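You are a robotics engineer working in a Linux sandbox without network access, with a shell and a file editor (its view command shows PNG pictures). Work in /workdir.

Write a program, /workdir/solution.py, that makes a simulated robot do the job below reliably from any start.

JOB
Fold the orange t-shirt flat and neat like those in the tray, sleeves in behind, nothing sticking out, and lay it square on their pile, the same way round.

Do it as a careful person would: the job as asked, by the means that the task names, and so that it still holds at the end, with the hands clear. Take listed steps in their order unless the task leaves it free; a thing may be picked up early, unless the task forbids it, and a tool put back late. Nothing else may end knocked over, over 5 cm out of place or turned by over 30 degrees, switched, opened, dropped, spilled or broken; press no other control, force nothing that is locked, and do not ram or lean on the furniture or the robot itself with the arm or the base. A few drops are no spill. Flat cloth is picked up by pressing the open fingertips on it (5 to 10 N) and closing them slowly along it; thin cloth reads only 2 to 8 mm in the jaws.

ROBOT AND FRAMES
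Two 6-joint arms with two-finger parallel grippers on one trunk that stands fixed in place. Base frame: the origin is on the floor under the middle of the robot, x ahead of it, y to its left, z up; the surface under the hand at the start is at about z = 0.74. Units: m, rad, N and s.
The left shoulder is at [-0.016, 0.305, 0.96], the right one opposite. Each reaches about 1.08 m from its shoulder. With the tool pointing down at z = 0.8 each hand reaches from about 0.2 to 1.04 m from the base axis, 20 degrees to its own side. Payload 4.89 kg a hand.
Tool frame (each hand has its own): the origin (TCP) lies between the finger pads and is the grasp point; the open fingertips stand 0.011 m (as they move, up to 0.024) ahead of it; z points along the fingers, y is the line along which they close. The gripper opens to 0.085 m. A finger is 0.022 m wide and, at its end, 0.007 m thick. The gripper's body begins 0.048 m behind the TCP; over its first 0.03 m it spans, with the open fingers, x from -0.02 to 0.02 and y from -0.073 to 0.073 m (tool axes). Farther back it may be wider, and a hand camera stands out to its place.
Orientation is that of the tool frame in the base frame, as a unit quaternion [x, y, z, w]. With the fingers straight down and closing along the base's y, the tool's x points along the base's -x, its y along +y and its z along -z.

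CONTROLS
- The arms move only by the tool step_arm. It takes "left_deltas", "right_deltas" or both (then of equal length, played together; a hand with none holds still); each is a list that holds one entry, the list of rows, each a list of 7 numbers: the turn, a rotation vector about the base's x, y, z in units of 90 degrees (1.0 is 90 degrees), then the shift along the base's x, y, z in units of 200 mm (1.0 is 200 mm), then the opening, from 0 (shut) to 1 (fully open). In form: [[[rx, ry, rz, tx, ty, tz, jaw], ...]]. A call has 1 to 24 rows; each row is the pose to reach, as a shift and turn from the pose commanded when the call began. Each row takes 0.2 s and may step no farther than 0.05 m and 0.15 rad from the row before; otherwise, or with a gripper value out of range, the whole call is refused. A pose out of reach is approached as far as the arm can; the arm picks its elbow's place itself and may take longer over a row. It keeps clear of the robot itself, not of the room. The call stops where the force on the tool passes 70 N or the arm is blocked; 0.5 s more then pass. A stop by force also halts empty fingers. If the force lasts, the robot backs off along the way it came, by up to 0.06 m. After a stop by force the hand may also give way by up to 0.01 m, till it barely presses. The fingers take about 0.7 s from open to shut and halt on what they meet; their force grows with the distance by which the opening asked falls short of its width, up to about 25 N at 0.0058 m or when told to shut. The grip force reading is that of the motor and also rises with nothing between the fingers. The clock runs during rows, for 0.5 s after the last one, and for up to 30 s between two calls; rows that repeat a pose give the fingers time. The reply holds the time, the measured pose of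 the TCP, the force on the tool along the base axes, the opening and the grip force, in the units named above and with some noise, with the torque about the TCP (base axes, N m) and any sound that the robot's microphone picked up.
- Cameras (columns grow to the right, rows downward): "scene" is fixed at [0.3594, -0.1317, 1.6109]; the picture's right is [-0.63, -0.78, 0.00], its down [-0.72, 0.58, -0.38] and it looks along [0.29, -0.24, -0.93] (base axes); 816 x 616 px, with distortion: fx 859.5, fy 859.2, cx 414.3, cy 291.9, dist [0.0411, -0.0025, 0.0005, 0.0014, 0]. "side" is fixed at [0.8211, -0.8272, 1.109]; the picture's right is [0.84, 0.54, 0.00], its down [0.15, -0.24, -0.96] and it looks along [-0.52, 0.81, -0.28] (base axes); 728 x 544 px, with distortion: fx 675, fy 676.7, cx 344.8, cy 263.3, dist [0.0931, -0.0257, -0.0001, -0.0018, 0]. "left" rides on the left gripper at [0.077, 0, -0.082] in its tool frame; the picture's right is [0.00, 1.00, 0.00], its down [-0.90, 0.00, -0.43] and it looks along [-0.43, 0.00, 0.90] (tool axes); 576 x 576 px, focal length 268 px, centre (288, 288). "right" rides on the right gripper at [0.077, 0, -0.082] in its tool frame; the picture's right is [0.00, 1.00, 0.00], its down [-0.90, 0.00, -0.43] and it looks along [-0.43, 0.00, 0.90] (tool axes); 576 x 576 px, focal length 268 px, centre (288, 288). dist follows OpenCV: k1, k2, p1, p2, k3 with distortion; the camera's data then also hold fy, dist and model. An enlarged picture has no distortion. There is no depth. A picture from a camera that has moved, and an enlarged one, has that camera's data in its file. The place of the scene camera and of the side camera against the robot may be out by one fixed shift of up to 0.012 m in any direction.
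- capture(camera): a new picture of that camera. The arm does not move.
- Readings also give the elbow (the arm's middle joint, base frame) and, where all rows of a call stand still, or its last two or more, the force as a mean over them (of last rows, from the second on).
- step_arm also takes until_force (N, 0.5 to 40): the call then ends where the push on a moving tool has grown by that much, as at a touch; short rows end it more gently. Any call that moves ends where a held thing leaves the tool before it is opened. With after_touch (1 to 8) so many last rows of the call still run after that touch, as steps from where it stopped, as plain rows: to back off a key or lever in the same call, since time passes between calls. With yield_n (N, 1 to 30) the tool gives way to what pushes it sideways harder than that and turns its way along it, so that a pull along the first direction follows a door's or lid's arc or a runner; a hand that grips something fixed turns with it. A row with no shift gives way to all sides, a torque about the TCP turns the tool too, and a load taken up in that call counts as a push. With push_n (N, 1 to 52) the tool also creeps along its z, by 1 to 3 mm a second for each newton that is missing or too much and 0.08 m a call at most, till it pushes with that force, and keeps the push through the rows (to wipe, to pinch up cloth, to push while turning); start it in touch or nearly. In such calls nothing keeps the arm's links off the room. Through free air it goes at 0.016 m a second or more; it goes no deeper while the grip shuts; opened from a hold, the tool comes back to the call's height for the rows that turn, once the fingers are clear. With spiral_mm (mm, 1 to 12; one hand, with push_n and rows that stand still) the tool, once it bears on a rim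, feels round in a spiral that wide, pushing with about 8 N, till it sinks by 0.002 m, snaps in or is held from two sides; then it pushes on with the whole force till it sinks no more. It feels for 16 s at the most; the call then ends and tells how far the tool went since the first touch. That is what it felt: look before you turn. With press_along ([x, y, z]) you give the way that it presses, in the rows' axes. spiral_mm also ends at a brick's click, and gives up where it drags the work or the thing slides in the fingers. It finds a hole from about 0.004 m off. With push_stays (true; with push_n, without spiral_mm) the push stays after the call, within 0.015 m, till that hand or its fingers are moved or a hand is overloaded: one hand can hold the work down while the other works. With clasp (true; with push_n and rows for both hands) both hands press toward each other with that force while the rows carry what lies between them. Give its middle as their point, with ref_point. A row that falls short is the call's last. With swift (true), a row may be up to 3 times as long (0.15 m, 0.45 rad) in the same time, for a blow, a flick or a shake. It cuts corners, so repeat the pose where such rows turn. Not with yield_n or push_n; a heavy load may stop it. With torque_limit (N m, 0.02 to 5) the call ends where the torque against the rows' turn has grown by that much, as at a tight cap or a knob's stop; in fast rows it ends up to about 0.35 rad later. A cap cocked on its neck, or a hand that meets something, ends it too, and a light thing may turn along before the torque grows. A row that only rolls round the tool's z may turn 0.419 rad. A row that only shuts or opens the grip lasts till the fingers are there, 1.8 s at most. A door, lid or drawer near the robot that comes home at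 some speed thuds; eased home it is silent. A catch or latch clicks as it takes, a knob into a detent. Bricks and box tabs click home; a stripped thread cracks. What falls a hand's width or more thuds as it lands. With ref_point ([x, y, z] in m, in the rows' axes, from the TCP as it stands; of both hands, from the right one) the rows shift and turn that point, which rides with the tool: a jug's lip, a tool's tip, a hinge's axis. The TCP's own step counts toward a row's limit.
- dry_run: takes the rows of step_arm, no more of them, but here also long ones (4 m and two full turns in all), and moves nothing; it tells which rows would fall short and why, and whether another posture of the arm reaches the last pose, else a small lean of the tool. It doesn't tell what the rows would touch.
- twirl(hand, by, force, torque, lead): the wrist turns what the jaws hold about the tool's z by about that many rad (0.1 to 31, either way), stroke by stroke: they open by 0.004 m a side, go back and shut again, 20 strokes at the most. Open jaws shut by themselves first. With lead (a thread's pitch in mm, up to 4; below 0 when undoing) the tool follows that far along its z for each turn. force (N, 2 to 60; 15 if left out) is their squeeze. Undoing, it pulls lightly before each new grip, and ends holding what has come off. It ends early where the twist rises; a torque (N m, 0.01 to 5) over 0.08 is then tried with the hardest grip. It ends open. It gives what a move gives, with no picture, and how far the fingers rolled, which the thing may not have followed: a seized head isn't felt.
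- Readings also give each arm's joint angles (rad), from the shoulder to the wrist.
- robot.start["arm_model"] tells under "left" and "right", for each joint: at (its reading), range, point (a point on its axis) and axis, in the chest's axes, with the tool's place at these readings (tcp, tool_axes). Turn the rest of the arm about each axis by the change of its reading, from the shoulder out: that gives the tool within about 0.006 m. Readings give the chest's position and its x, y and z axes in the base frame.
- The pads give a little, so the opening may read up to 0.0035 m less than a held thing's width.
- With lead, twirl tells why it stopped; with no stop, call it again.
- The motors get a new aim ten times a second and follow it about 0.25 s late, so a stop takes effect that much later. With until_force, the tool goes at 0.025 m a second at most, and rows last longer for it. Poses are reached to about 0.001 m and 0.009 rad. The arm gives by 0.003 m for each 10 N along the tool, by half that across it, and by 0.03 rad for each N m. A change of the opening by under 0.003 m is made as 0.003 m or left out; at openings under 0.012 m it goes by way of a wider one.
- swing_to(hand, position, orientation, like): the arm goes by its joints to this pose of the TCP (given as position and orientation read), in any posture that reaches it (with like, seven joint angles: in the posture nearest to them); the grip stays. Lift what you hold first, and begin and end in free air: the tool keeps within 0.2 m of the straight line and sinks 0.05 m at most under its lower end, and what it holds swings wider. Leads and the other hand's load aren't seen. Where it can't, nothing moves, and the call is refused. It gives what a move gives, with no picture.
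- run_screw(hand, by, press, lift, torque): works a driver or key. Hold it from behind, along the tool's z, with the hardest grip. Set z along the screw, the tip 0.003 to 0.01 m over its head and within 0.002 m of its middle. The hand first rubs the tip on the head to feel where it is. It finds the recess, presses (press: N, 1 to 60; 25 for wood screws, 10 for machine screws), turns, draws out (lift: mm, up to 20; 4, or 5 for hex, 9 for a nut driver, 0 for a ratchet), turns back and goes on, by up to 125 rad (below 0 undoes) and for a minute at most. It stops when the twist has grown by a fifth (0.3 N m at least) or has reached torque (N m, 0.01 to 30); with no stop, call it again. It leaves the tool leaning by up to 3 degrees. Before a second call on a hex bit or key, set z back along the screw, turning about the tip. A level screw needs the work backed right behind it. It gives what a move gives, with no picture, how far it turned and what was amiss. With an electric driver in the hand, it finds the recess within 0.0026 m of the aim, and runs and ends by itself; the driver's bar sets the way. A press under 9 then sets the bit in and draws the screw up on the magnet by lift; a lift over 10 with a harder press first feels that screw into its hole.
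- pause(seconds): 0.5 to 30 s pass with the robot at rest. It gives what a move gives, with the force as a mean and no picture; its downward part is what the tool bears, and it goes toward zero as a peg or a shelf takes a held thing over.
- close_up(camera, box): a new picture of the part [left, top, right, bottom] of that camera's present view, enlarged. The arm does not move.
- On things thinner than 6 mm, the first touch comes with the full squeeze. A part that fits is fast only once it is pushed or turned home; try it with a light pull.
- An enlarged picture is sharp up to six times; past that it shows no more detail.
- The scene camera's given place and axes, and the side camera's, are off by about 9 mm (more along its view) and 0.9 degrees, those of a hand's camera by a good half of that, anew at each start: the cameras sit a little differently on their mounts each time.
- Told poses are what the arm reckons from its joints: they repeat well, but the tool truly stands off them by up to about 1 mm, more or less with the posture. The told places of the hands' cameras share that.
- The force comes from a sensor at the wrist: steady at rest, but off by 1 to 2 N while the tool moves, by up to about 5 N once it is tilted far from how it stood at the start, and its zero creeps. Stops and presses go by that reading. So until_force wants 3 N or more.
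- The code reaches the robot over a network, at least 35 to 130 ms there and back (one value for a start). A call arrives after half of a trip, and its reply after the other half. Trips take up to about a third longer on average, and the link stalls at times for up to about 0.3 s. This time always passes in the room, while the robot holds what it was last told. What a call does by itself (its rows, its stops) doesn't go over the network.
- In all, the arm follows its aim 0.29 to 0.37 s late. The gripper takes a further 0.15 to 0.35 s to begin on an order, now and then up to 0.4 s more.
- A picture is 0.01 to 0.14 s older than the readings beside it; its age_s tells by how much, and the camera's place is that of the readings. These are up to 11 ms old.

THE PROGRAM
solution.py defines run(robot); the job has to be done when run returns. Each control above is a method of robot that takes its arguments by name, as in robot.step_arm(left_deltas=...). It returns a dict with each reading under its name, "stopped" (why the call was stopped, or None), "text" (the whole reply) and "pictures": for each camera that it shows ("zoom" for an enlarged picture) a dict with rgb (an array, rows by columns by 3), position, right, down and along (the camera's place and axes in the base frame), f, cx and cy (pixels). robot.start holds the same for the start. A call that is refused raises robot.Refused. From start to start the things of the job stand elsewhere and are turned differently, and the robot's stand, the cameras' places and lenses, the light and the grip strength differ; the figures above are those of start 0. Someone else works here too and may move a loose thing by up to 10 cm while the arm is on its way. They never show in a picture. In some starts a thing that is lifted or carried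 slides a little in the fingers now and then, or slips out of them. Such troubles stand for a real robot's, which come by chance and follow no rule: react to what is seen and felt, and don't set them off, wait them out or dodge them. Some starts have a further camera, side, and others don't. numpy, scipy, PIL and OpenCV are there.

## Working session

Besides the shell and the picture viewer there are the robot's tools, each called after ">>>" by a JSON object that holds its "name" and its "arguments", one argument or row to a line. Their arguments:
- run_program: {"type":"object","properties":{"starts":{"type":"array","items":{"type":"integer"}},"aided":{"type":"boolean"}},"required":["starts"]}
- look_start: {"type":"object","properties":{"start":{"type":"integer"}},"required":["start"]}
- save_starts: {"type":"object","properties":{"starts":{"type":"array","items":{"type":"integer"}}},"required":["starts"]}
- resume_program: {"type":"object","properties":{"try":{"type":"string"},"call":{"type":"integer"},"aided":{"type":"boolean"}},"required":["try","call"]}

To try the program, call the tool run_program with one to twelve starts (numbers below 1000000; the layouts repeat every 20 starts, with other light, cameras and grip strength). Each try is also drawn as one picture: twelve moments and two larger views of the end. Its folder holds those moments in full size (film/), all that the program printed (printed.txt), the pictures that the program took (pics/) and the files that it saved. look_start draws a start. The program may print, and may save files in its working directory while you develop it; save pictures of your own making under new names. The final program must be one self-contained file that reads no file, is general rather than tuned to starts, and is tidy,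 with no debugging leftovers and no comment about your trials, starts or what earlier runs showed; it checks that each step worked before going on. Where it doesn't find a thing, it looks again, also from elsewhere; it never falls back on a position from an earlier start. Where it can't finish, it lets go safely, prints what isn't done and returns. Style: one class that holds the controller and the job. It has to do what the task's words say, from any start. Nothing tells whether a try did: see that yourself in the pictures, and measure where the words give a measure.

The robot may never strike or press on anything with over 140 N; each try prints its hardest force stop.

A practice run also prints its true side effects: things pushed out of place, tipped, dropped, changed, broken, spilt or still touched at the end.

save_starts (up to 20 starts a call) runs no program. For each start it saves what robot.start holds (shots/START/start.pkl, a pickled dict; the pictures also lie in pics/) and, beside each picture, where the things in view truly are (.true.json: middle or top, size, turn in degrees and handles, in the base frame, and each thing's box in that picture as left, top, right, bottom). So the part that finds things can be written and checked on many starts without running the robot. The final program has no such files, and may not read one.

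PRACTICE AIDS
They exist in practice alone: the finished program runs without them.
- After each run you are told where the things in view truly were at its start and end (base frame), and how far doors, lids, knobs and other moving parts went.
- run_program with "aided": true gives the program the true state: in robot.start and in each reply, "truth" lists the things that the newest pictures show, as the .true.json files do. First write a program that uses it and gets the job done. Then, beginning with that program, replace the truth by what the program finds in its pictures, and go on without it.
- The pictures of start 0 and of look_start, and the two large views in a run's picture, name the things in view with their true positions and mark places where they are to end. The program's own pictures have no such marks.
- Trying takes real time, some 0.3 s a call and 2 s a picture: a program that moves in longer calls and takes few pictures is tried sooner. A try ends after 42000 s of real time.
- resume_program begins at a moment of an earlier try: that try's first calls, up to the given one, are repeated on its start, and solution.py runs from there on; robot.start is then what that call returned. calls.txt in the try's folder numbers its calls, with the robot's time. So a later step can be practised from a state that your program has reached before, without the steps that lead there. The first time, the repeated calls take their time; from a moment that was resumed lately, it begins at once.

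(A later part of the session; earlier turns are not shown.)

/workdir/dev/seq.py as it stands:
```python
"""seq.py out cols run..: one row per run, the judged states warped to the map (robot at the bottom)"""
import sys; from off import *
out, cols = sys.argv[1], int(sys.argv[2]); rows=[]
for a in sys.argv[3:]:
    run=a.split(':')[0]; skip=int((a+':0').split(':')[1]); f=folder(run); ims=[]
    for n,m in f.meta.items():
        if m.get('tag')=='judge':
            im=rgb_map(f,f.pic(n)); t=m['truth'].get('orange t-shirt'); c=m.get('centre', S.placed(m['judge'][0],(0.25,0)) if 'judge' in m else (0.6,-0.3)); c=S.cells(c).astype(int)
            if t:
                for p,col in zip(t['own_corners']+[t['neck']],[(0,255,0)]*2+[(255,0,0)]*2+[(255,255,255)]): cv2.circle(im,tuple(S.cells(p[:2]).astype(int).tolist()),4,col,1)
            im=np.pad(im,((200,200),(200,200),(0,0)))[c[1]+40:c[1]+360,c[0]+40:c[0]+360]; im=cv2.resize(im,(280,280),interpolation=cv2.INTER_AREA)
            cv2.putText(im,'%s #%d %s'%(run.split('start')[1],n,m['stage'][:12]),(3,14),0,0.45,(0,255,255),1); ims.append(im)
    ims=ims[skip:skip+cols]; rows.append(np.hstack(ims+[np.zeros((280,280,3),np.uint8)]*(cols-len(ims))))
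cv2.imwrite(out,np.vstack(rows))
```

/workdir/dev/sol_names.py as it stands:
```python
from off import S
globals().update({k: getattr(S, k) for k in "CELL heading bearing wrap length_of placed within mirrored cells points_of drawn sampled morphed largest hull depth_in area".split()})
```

View /workdir/view/maps.png

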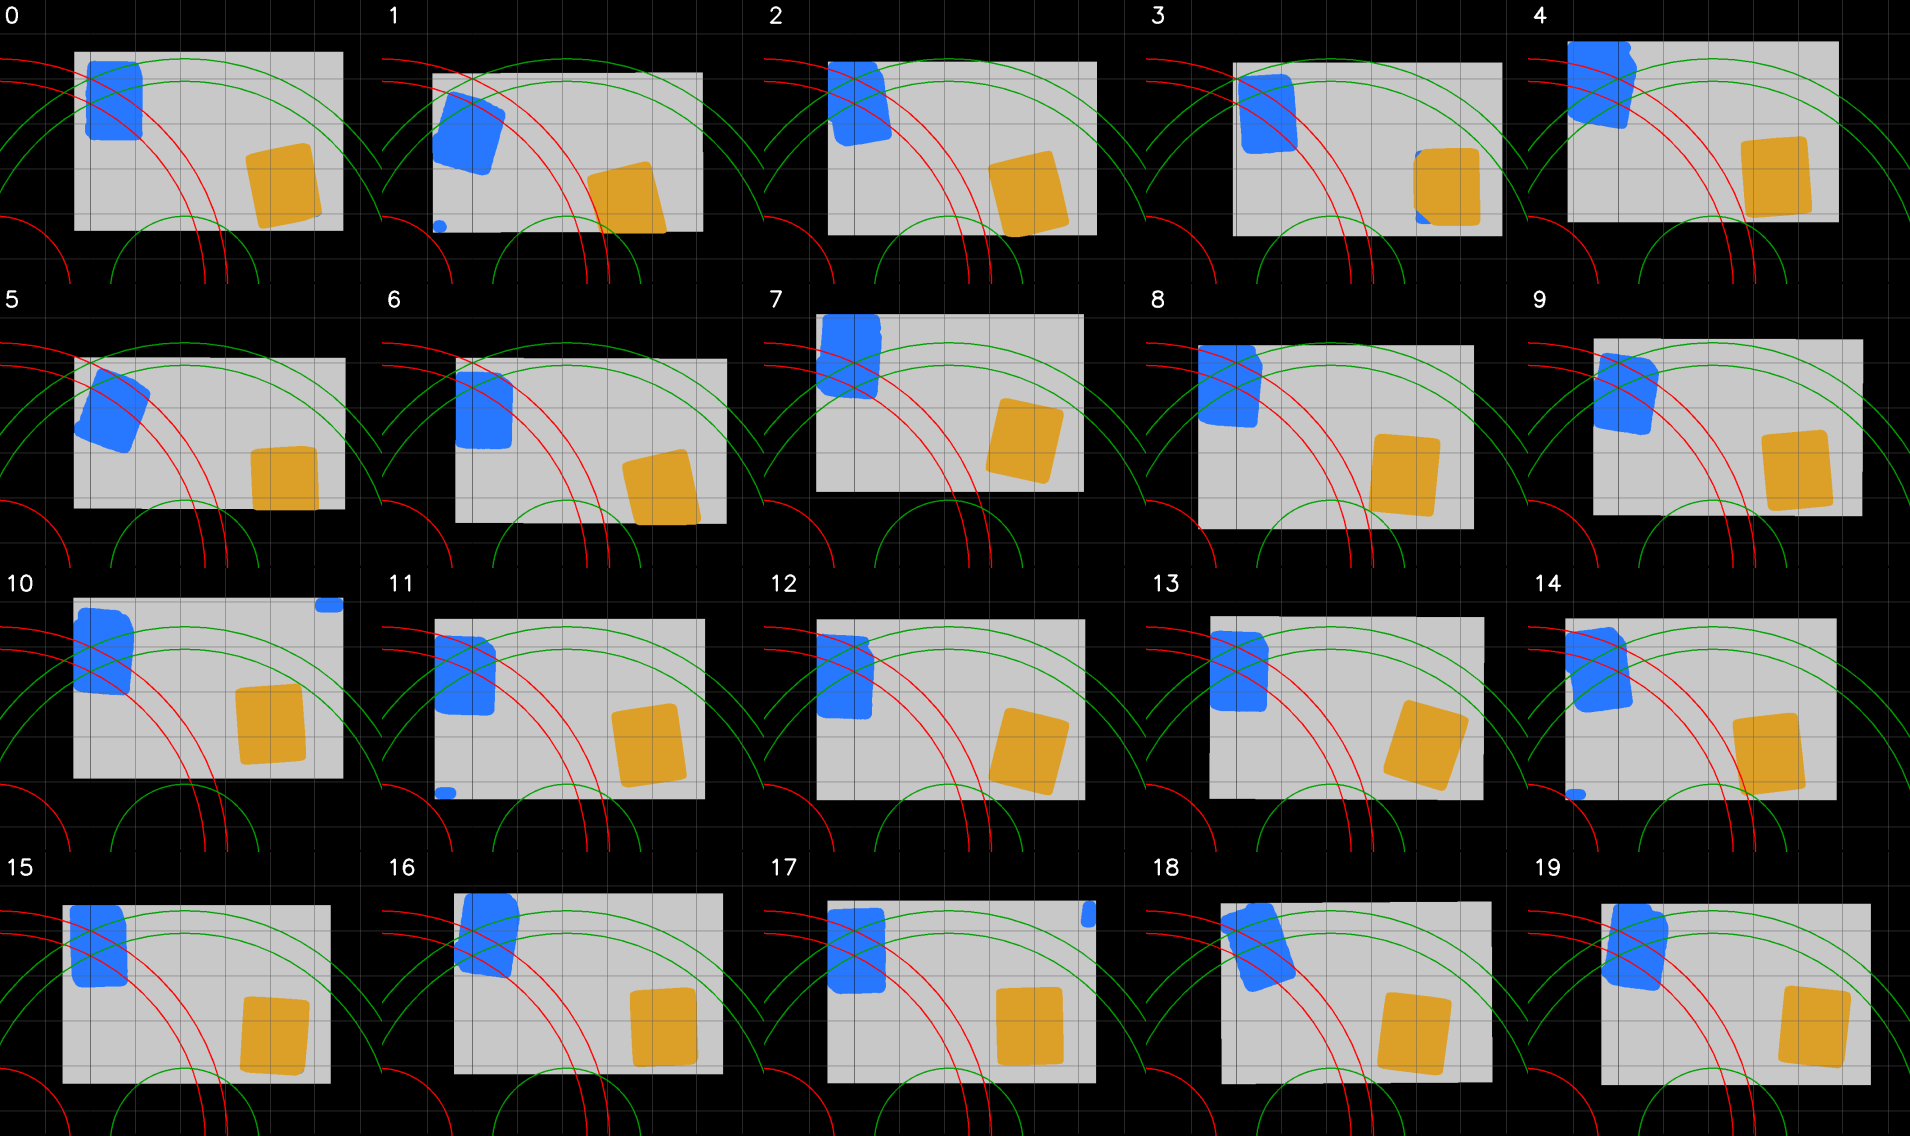

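```bash
cd /workdir; python3 dev/seq.py view/a.png 7 009_start1 009_start11 009_start12 009_start15 009_start2 009_start31; python3 dev/seq.py view/b.png 7 009_start34 009_start4 009_start5 009_start6 009_start8 009_start9; ls runs/021_start8 runs/021_start8/*/ | head -60
```

```text
runs/021_start8:
calls.txt
film
film.png
log.txt
meta.pkl
p001.jpg
p002.jpg
p003.jpg
p004.jpg
p005.jpg
p006.jpg
p007.jpg
p008.jpg
p009.jpg
p010.jpg
p011.jpg
pics
printed.txt
solution.py

runs/021_start8/film/:
00_253s.png
01_253s.png
02_269s.png
03_269s.png
04_284s.png
05_284s.png
06_300s.png
07_300s.png
08_320s.png
09_320s.png
10_326s.png
11_326s.png

runs/021_start8/pics/:
222_right.json
222_right.png
224_right.json
224_right.png
226_right.json
226_right.png
228_right.json
228_right.png
231_left.json
231_left.png
232_right.json
232_right.png
236_side.json
236_side.png
238_side.json
238_side.png
243_right.json
243_right.png
245_right.json
245_right.png
246_side.json
246_side.png
```

View /workdir/start0/pics/000_scene.png

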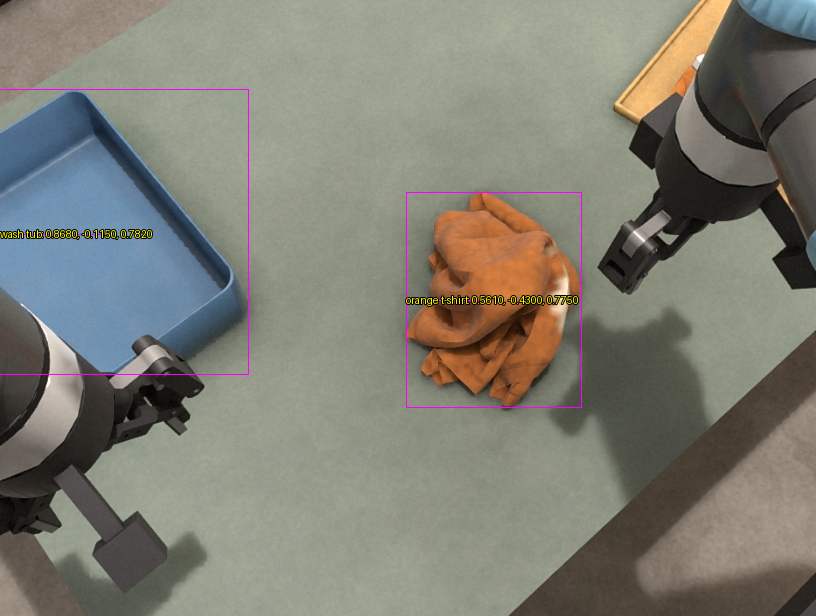

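View /workdir/view/a.png

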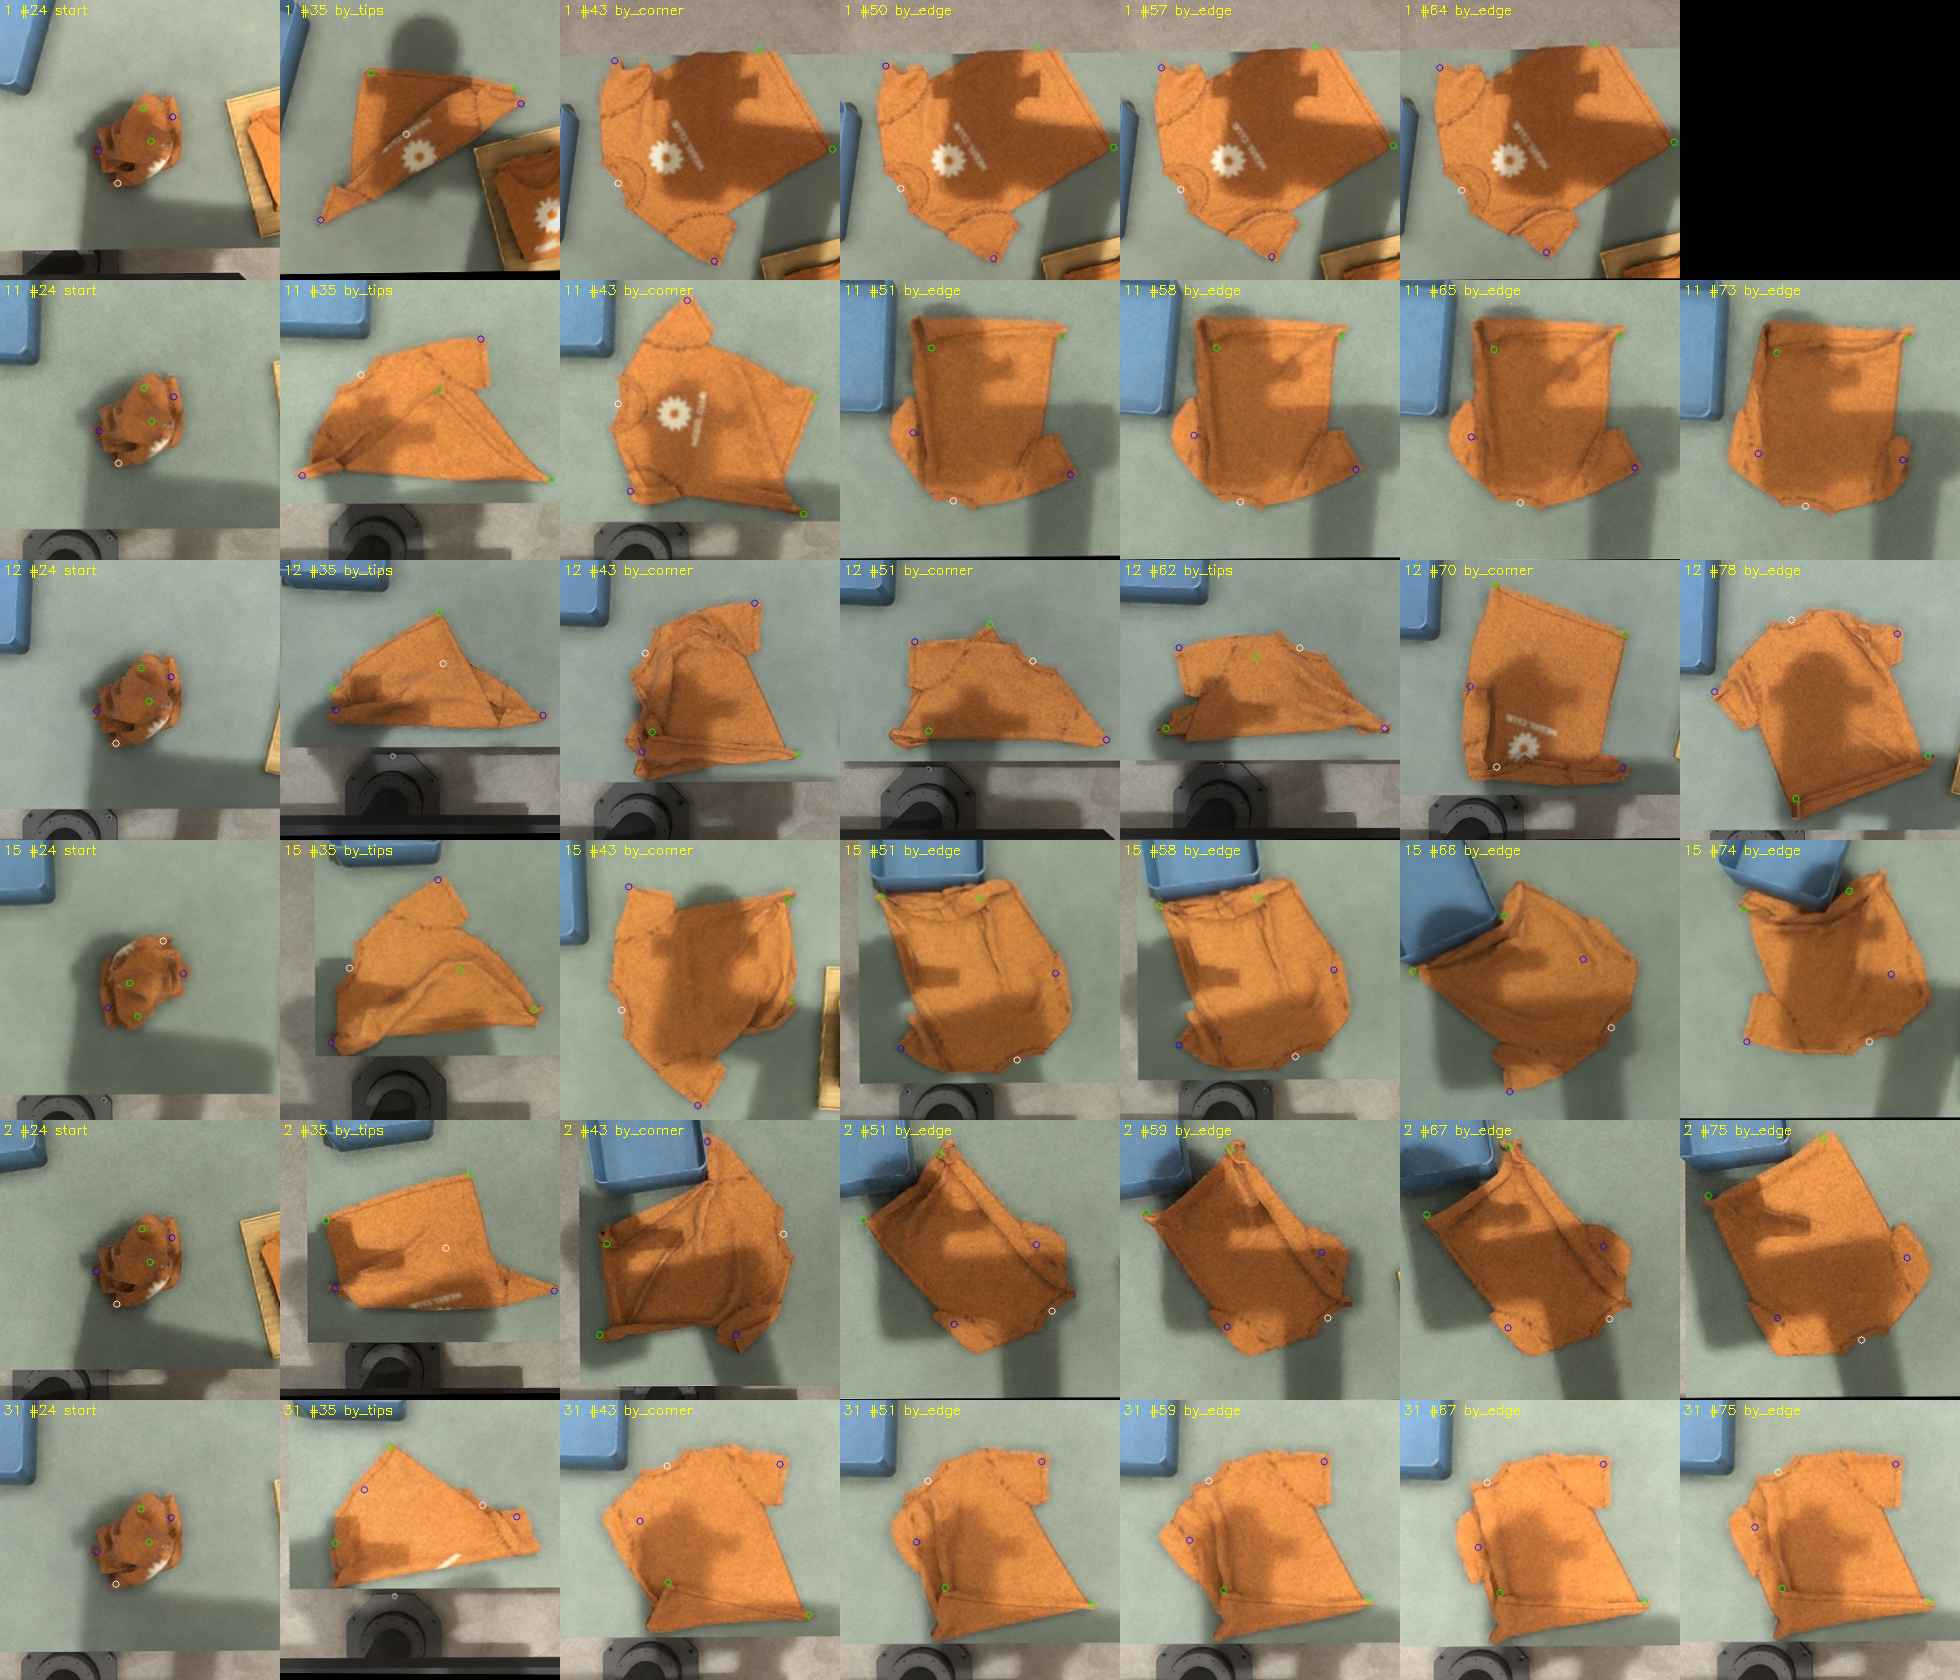

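View /workdir/view/b.png

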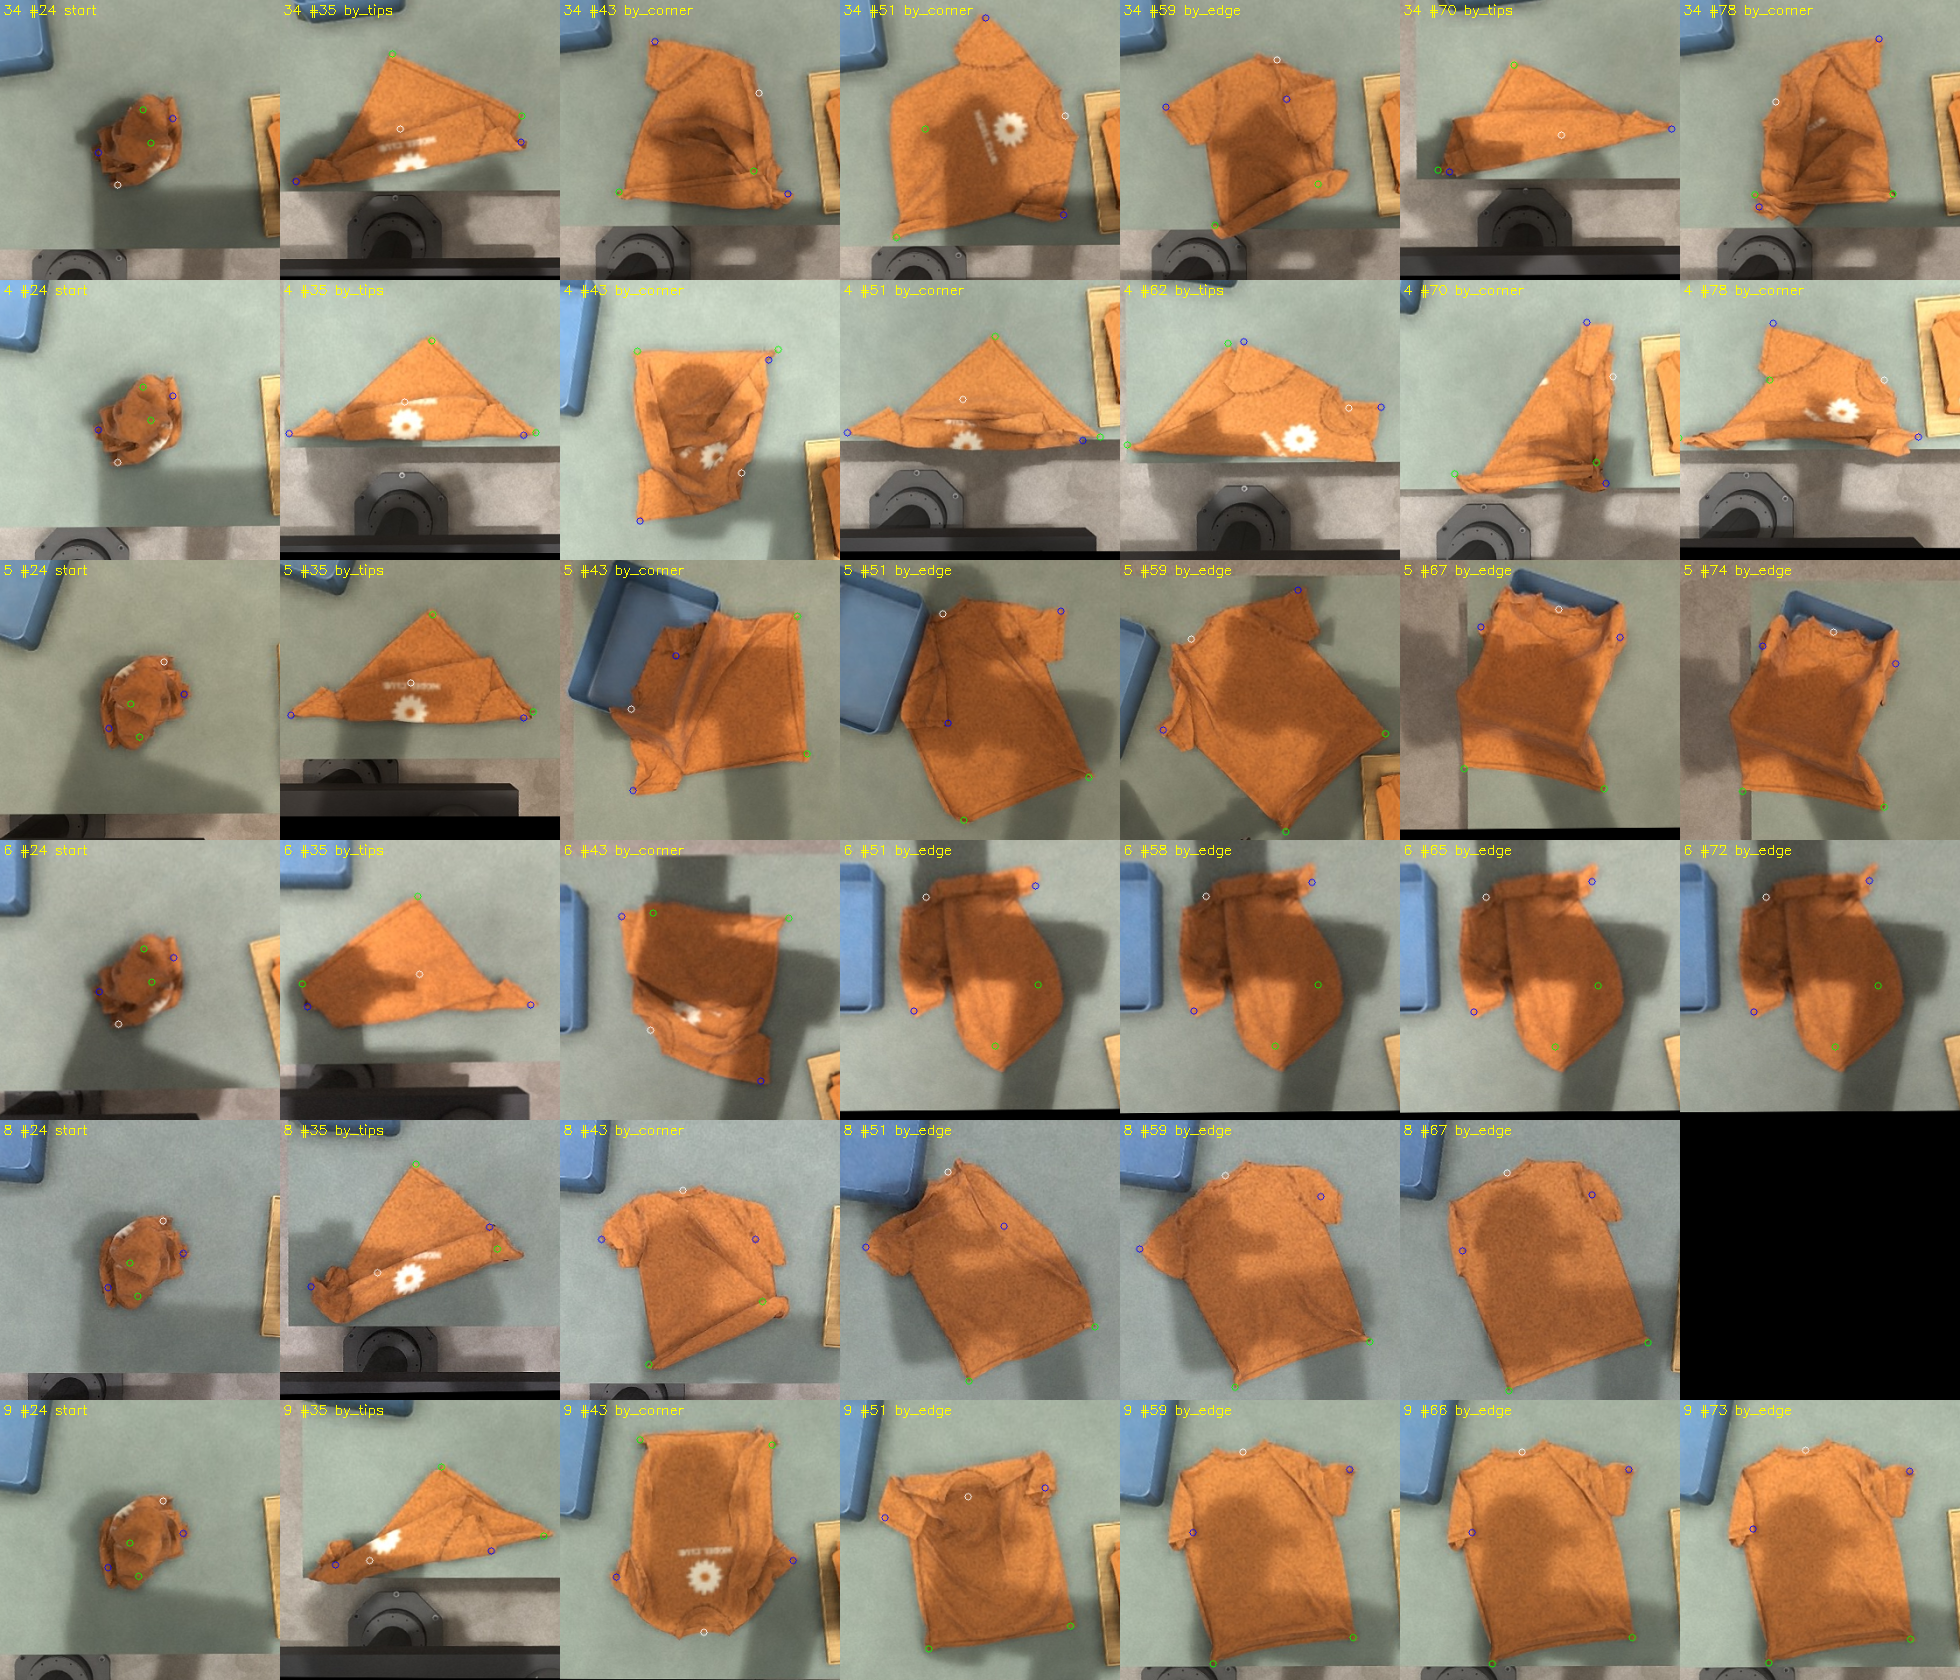

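```bash
cd /workdir; grep -h "TROUBLE" runs/009_start*/log.txt | cut -c16-120 | sort | uniq -c; echo; grep "left the tool" runs/009_start*/log.txt | grep -v push_n | cut -c1-230 | head -20; python3 - <<'E'
import pickle,glob,numpy as np
for d in sorted(glob.glob('runs/009_*')):
    m=pickle.load(open(d+'/meta.pkl','rb'))['meta']; last={}; out=[]
    for p in m:
        for n,t in p['truth'].items():
            if n=='orange t-shirt' and p['n']>26: continue
            c=np.array(t['centre'][:2])
            if n in last and np.linalg.norm(c-last[n])>0.015: out.append((p['n'],p['stage'],n,np.round(c-last[n],2).tolist()))
            last[n]=c
    print(d,list(last),out[:6])
E
sed -n 1,60p runs/009_start8/log.txt | cut -c1-200 | tail -32
```

```text
      1 TROUBLE a move was stopped: stopped in row 11 (right hand): the held thing left the tool; the commanded p
      1 TROUBLE a move was stopped: stopped in row 14 (right hand): the force on the tool passed its limit at 131
      1 TROUBLE a move was stopped: stopped in row 4 (left hand): the force on the tool passed its limit at 77 N 
      1 TROUBLE a move was stopped: stopped in row 5 (left hand): the force on the tool passed its limit at 70 N 
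      1 TROUBLE a move was stopped: stopped in row 5 (left hand): the force on the tool passed its limit at 90 N 
     13 TROUBLE the left hand holds no cloth
      1 TROUBLE the right hand holds no cloth
      4 TROUBLE the shirt could not be spread

runs/009_start4/log.txt:[ 548.4  3969]   #339 left_de,right_d,swift rows 11 dt 3.7 stopped in row 11 (right hand): the held thing left the tool; the commanded pose is now th | l [0.465, 0.09, 1.218] w0.0353 F[0.0, 0.5, 0.3] | r [0
runs/009_start4/log.txt:[ 548.4  3969] TROUBLE a move was stopped: stopped in row 11 (right hand): the held thing left the tool; the commanded pose is now the measured one
runs/009_start1 ['orange t-shirt', 'folded club shirt', 'shirt tray', 'wash tub'] [(26, 'by_tips', 'orange t-shirt', [0.02, 0.04]), (44, 'by_edge', 'wash tub', [0.01, 0.02])]
runs/009_start11 ['orange t-shirt', 'folded club shirt', 'shirt tray', 'wash tub'] [(26, 'by_tips', 'orange t-shirt', [-0.05, 0.08]), (74, 'by_edge', 'wash tub', [0.0, 0.02])]
runs/009_start12 ['orange t-shirt', 'folded club shirt', 'shirt tray', 'wash tub'] [(26, 'by_tips', 'orange t-shirt', [-0.06, 0.11])]
runs/009_start15 ['orange t-shirt', 'folded club shirt', 'shirt tray', 'wash tub'] [(26, 'by_tips', 'orange t-shirt', [-0.06, 0.07]), (59, 'by_edge', 'wash tub', [-0.02, 0.02]), (61, 'by_edge', 'wash tub', [-0.42, -0.29]), (67, 'by_edge', 'wash tub', [0.39, 0.32]), (69, 'by_edge', 'wash tub', [-0.36, -0.31]), (75, 'by_edge', 'wash tub', [0.5, 0.0])]
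runs/009_start2 ['orange t-shirt', 'folded club shirt', 'shirt tray', 'wash tub'] [(26, 'by_tips', 'orange t-shirt', [-0.01, 0.1]), (52, 'by_edge', 'wash tub', [0.04, 0.02]), (60, 'by_edge', 'wash tub', [0.02, 0.01]), (68, 'by_edge', 'wash tub', [0.03, 0.03]), (78, 'carry_over', 'wash tub', [-0.01, -0.02])]
runs/009_start31 ['orange t-shirt', 'folded club shirt', 'shirt tray', 'recorder project board', 'wash tub'] [(26, 'by_tips', 'orange t-shirt', [-0.06, 0.11])]
runs/009_start34 ['orange t-shirt', 'folded club shirt', 'shirt tray', 'wash tub'] [(26, 'by_tips', 'orange t-shirt', [-0.06, 0.1])]
runs/009_start4 ['orange t-shirt', 'folded club shirt', 'shirt tray', 'wash tub'] [(26, 'by_tips', 'orange t-shirt', [-0.11, 0.07])]
runs/009_start5 ['orange t-shirt', 'folded club shirt', 'shirt tray', 'wash tub'] [(26, 'by_tips', 'orange t-shirt', [0.01, 0.05]), (75, 'by_edge', 'wash tub', [0.0, 0.02])]
runs/009_start6 ['orange t-shirt', 'folded club shirt', 'shirt tray', 'wash tub'] [(26, 'by_tips', 'orange t-shirt', [0.03, 0.08])]
runs/009_start8 ['orange t-shirt', 'folded club shirt', 'shirt tray', 'wash tub'] [(26, 'by_tips', 'orange t-shirt', [-0.02, 0.07]), (60, 'by_edge', 'wash tub', [0.05, 0.04])]
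runs/009_start9 ['orange t-shirt', 'folded club shirt', 'shirt tray', 'wash tub'] [(26, 'by_tips', 'orange t-shirt', [-0.08, 0.08])]
[  56.2    72]   #47 right_d,swift rows 7 dt 2.3  | r [0.655, -0.176, 1.314] w0.0848 F[-0.5, -1.0, 1.3]
[  58.0    75]   #49 right_d,swift rows 5 dt 1.8  | r [0.725, -0.469, 1.314] w0.0848 F[0.3, -0.8, 0.7]
[  59.7    78]   #51 right_d,swift rows 4 dt 1.7  | r [0.528, -0.304, 1.314] w0.0848 F[-0.7, -1.1, 1.2]
[  59.7    78] PIC 24 judge corners [[0.448, -0.305, 0.742], [0.524, -0.287, 0.741], [0.546, -0.408, 0.741], [0.468, -0.237, 0.743]] neck [0.62, -0.363, 0.741] open 0.17 top 0.868
[  59.7    78] JUDGE frame [ 0.279 -0.31   0.   ] spread 0.186 sleeves 0.00 up 0 area 0.0297
[  59.7    78] STAGE by_tips
[  61.8    80]   #53 right_d,swift rows 6 dt 2.1  | r [0.442, -0.251, 0.904] w0.0464 F[-0.1, -1.1, 1.2]
[  61.8    82] PIC 25 hover corners [[0.448, -0.305, 0.742], [0.524, -0.287, 0.741], [0.546, -0.408, 0.741], [0.468, -0.237, 0.743]] neck [0.62, -0.363, 0.741] open 0.17 top 0.868
[  63.6   104]   #55 right_d rows 5 dt 1.8  | r [0.443, -0.252, 0.768] w0.0467 F[-0.7, -0.5, 3.9]
[  67.0   274]   #56 right_d,push_n,press_a rows 9 dt 3.4  | r [0.444, -0.251, 0.77] w0.0080 F[1.1, -0.3, 8.5]
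[  72.1   519]   #57 right_d,swift rows 21 dt 5.1  | r [0.498, -0.41, 0.861] w0.0070 F[0.2, -1.0, 1.0]
[  73.8   596]   #58 left_de,swift rows 5 dt 1.7  | l [0.55, 0.012, 1.124] w0.0851 F[0.2, 0.2, 0.1]
[  76.2   721]   #60 left_de,swift rows 4 dt 2.4  | l [0.498, -0.09, 0.904] w0.0474 F[0.0, 0.2, 0.4]
[  76.2   726] PIC 27 hover corners [[0.488, -0.234, 0.742], [0.549, -0.161, 0.741], [0.523, -0.083, 0.741], [0.5, -0.398, 0.819]] neck [0.442, -0.191, 0.756] open 0.26 top 0.854
[  78.1   818]   #62 left_de rows 5 dt 1.9  | l [0.498, -0.09, 0.768] w0.0477 F[0.1, -0.1, 2.0]
[  81.2   997]   #63 left_de,push_n,press_a rows 9 dt 3.1  | l [0.499, -0.09, 0.769] w0.0070 F[1.1, 1.3, 10.8]
[  84.4  1167]   #64 right_d rows 8 dt 3.2  | r [0.499, -0.409, 0.98] w0.0432 F[-0.1, -0.7, 0.7]
[  86.1  1247]   #65 right_d,swift rows 2 dt 1.7  | r [0.5, -0.61, 1.114] w0.0851 F[-1.3, -1.2, 0.5]
[  91.7  1376]   #66 left_de,swift rows 20 dt 5.6  | l [0.499, 0.24, 0.859] w0.0061 F[0.3, -0.1, 0.0]
[  94.0  1412]   #67 right_d,swift rows 7 dt 2.3  | r [0.551, -0.191, 1.124] w0.0851 F[-0.6, -1.6, 0.4]
[  95.6  1438]   #69 right_d,swift rows 4 dt 1.6  | r [0.466, -0.147, 0.904] w0.0474 F[-0.3, -0.3, 0.4]
[  95.6  1440] PIC 29 hover corners [[0.495, -0.125, 0.742], [0.57, -0.072, 0.78], [0.51, 0.243, 0.819], [0.461, -0.069, 0.741]] neck [0.447, 0.156, 0.768] open 0.27 top 0.857
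[  97.4  1467]   #71 right_d rows 5 dt 1.8  | r [0.466, -0.148, 0.767] w0.0474 F[-0.2, -1.0, 1.5]
[ 100.7  1525]   #72 right_d,push_n,press_a rows 9 dt 3.3  | r [0.467, -0.148, 0.765] w0.0067 F[0.2, -0.1, 7.4]
[ 100.7  1525] plan cost 0.073 end [ 0.395 -0.125] drag 190
[ 104.0  1588]   #73 left_de,right_d,swift rows 8 dt 3.3  | l [0.735, 0.133, 1.129] w0.0061 F[0.2, 0.2, -0.3] | r [0.802, -0.25, 1.132] w0.0064 F[-0.2, -1.5, 0.1]
[ 106.4  1632]   #74 left_de,right_d,until_f rows 8 dt 2.4 stopped in row 3 (right hand): the force on the tool changed by as much as was asked; the  | l [0.729, 0.165, 1.129] w0.0061 F[0.5, -1.8, -0.
[ 106.4  1632] span 0.449
[ 106.4  1635] PIC 30 hang corners [[0.811, -0.251, 1.088], [0.787, -0.109, 0.869], [0.741, 0.17, 1.092], [0.791, -0.242, 1.016]] neck [0.725, 0.022, 1.063] open 0.17 top 1.142
[ 111.7  1709]   #76 left_de,right_d,swift rows 18 dt 5.3  | l [0.356, 0.097, 0.896] w0.0432 F[-0.1, 0.0, -0.1] | r [0.435, -0.348, 0.895] w0.0422 F[-0.3, -1.2, 0.2]
[ 113.2  1710]   #77 left_de,swift rows 4 dt 1.5  | l [0.479, 0.42, 1.164] w0.0851 F[-0.1, 0.6, 0.0]
[ 115.4  1711]   #78 right_d,swift rows 7 dt 2.2  | r [0.605, -0.476, 1.314] w0.0851 F[-0.2, -1.4, 0.9]
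```

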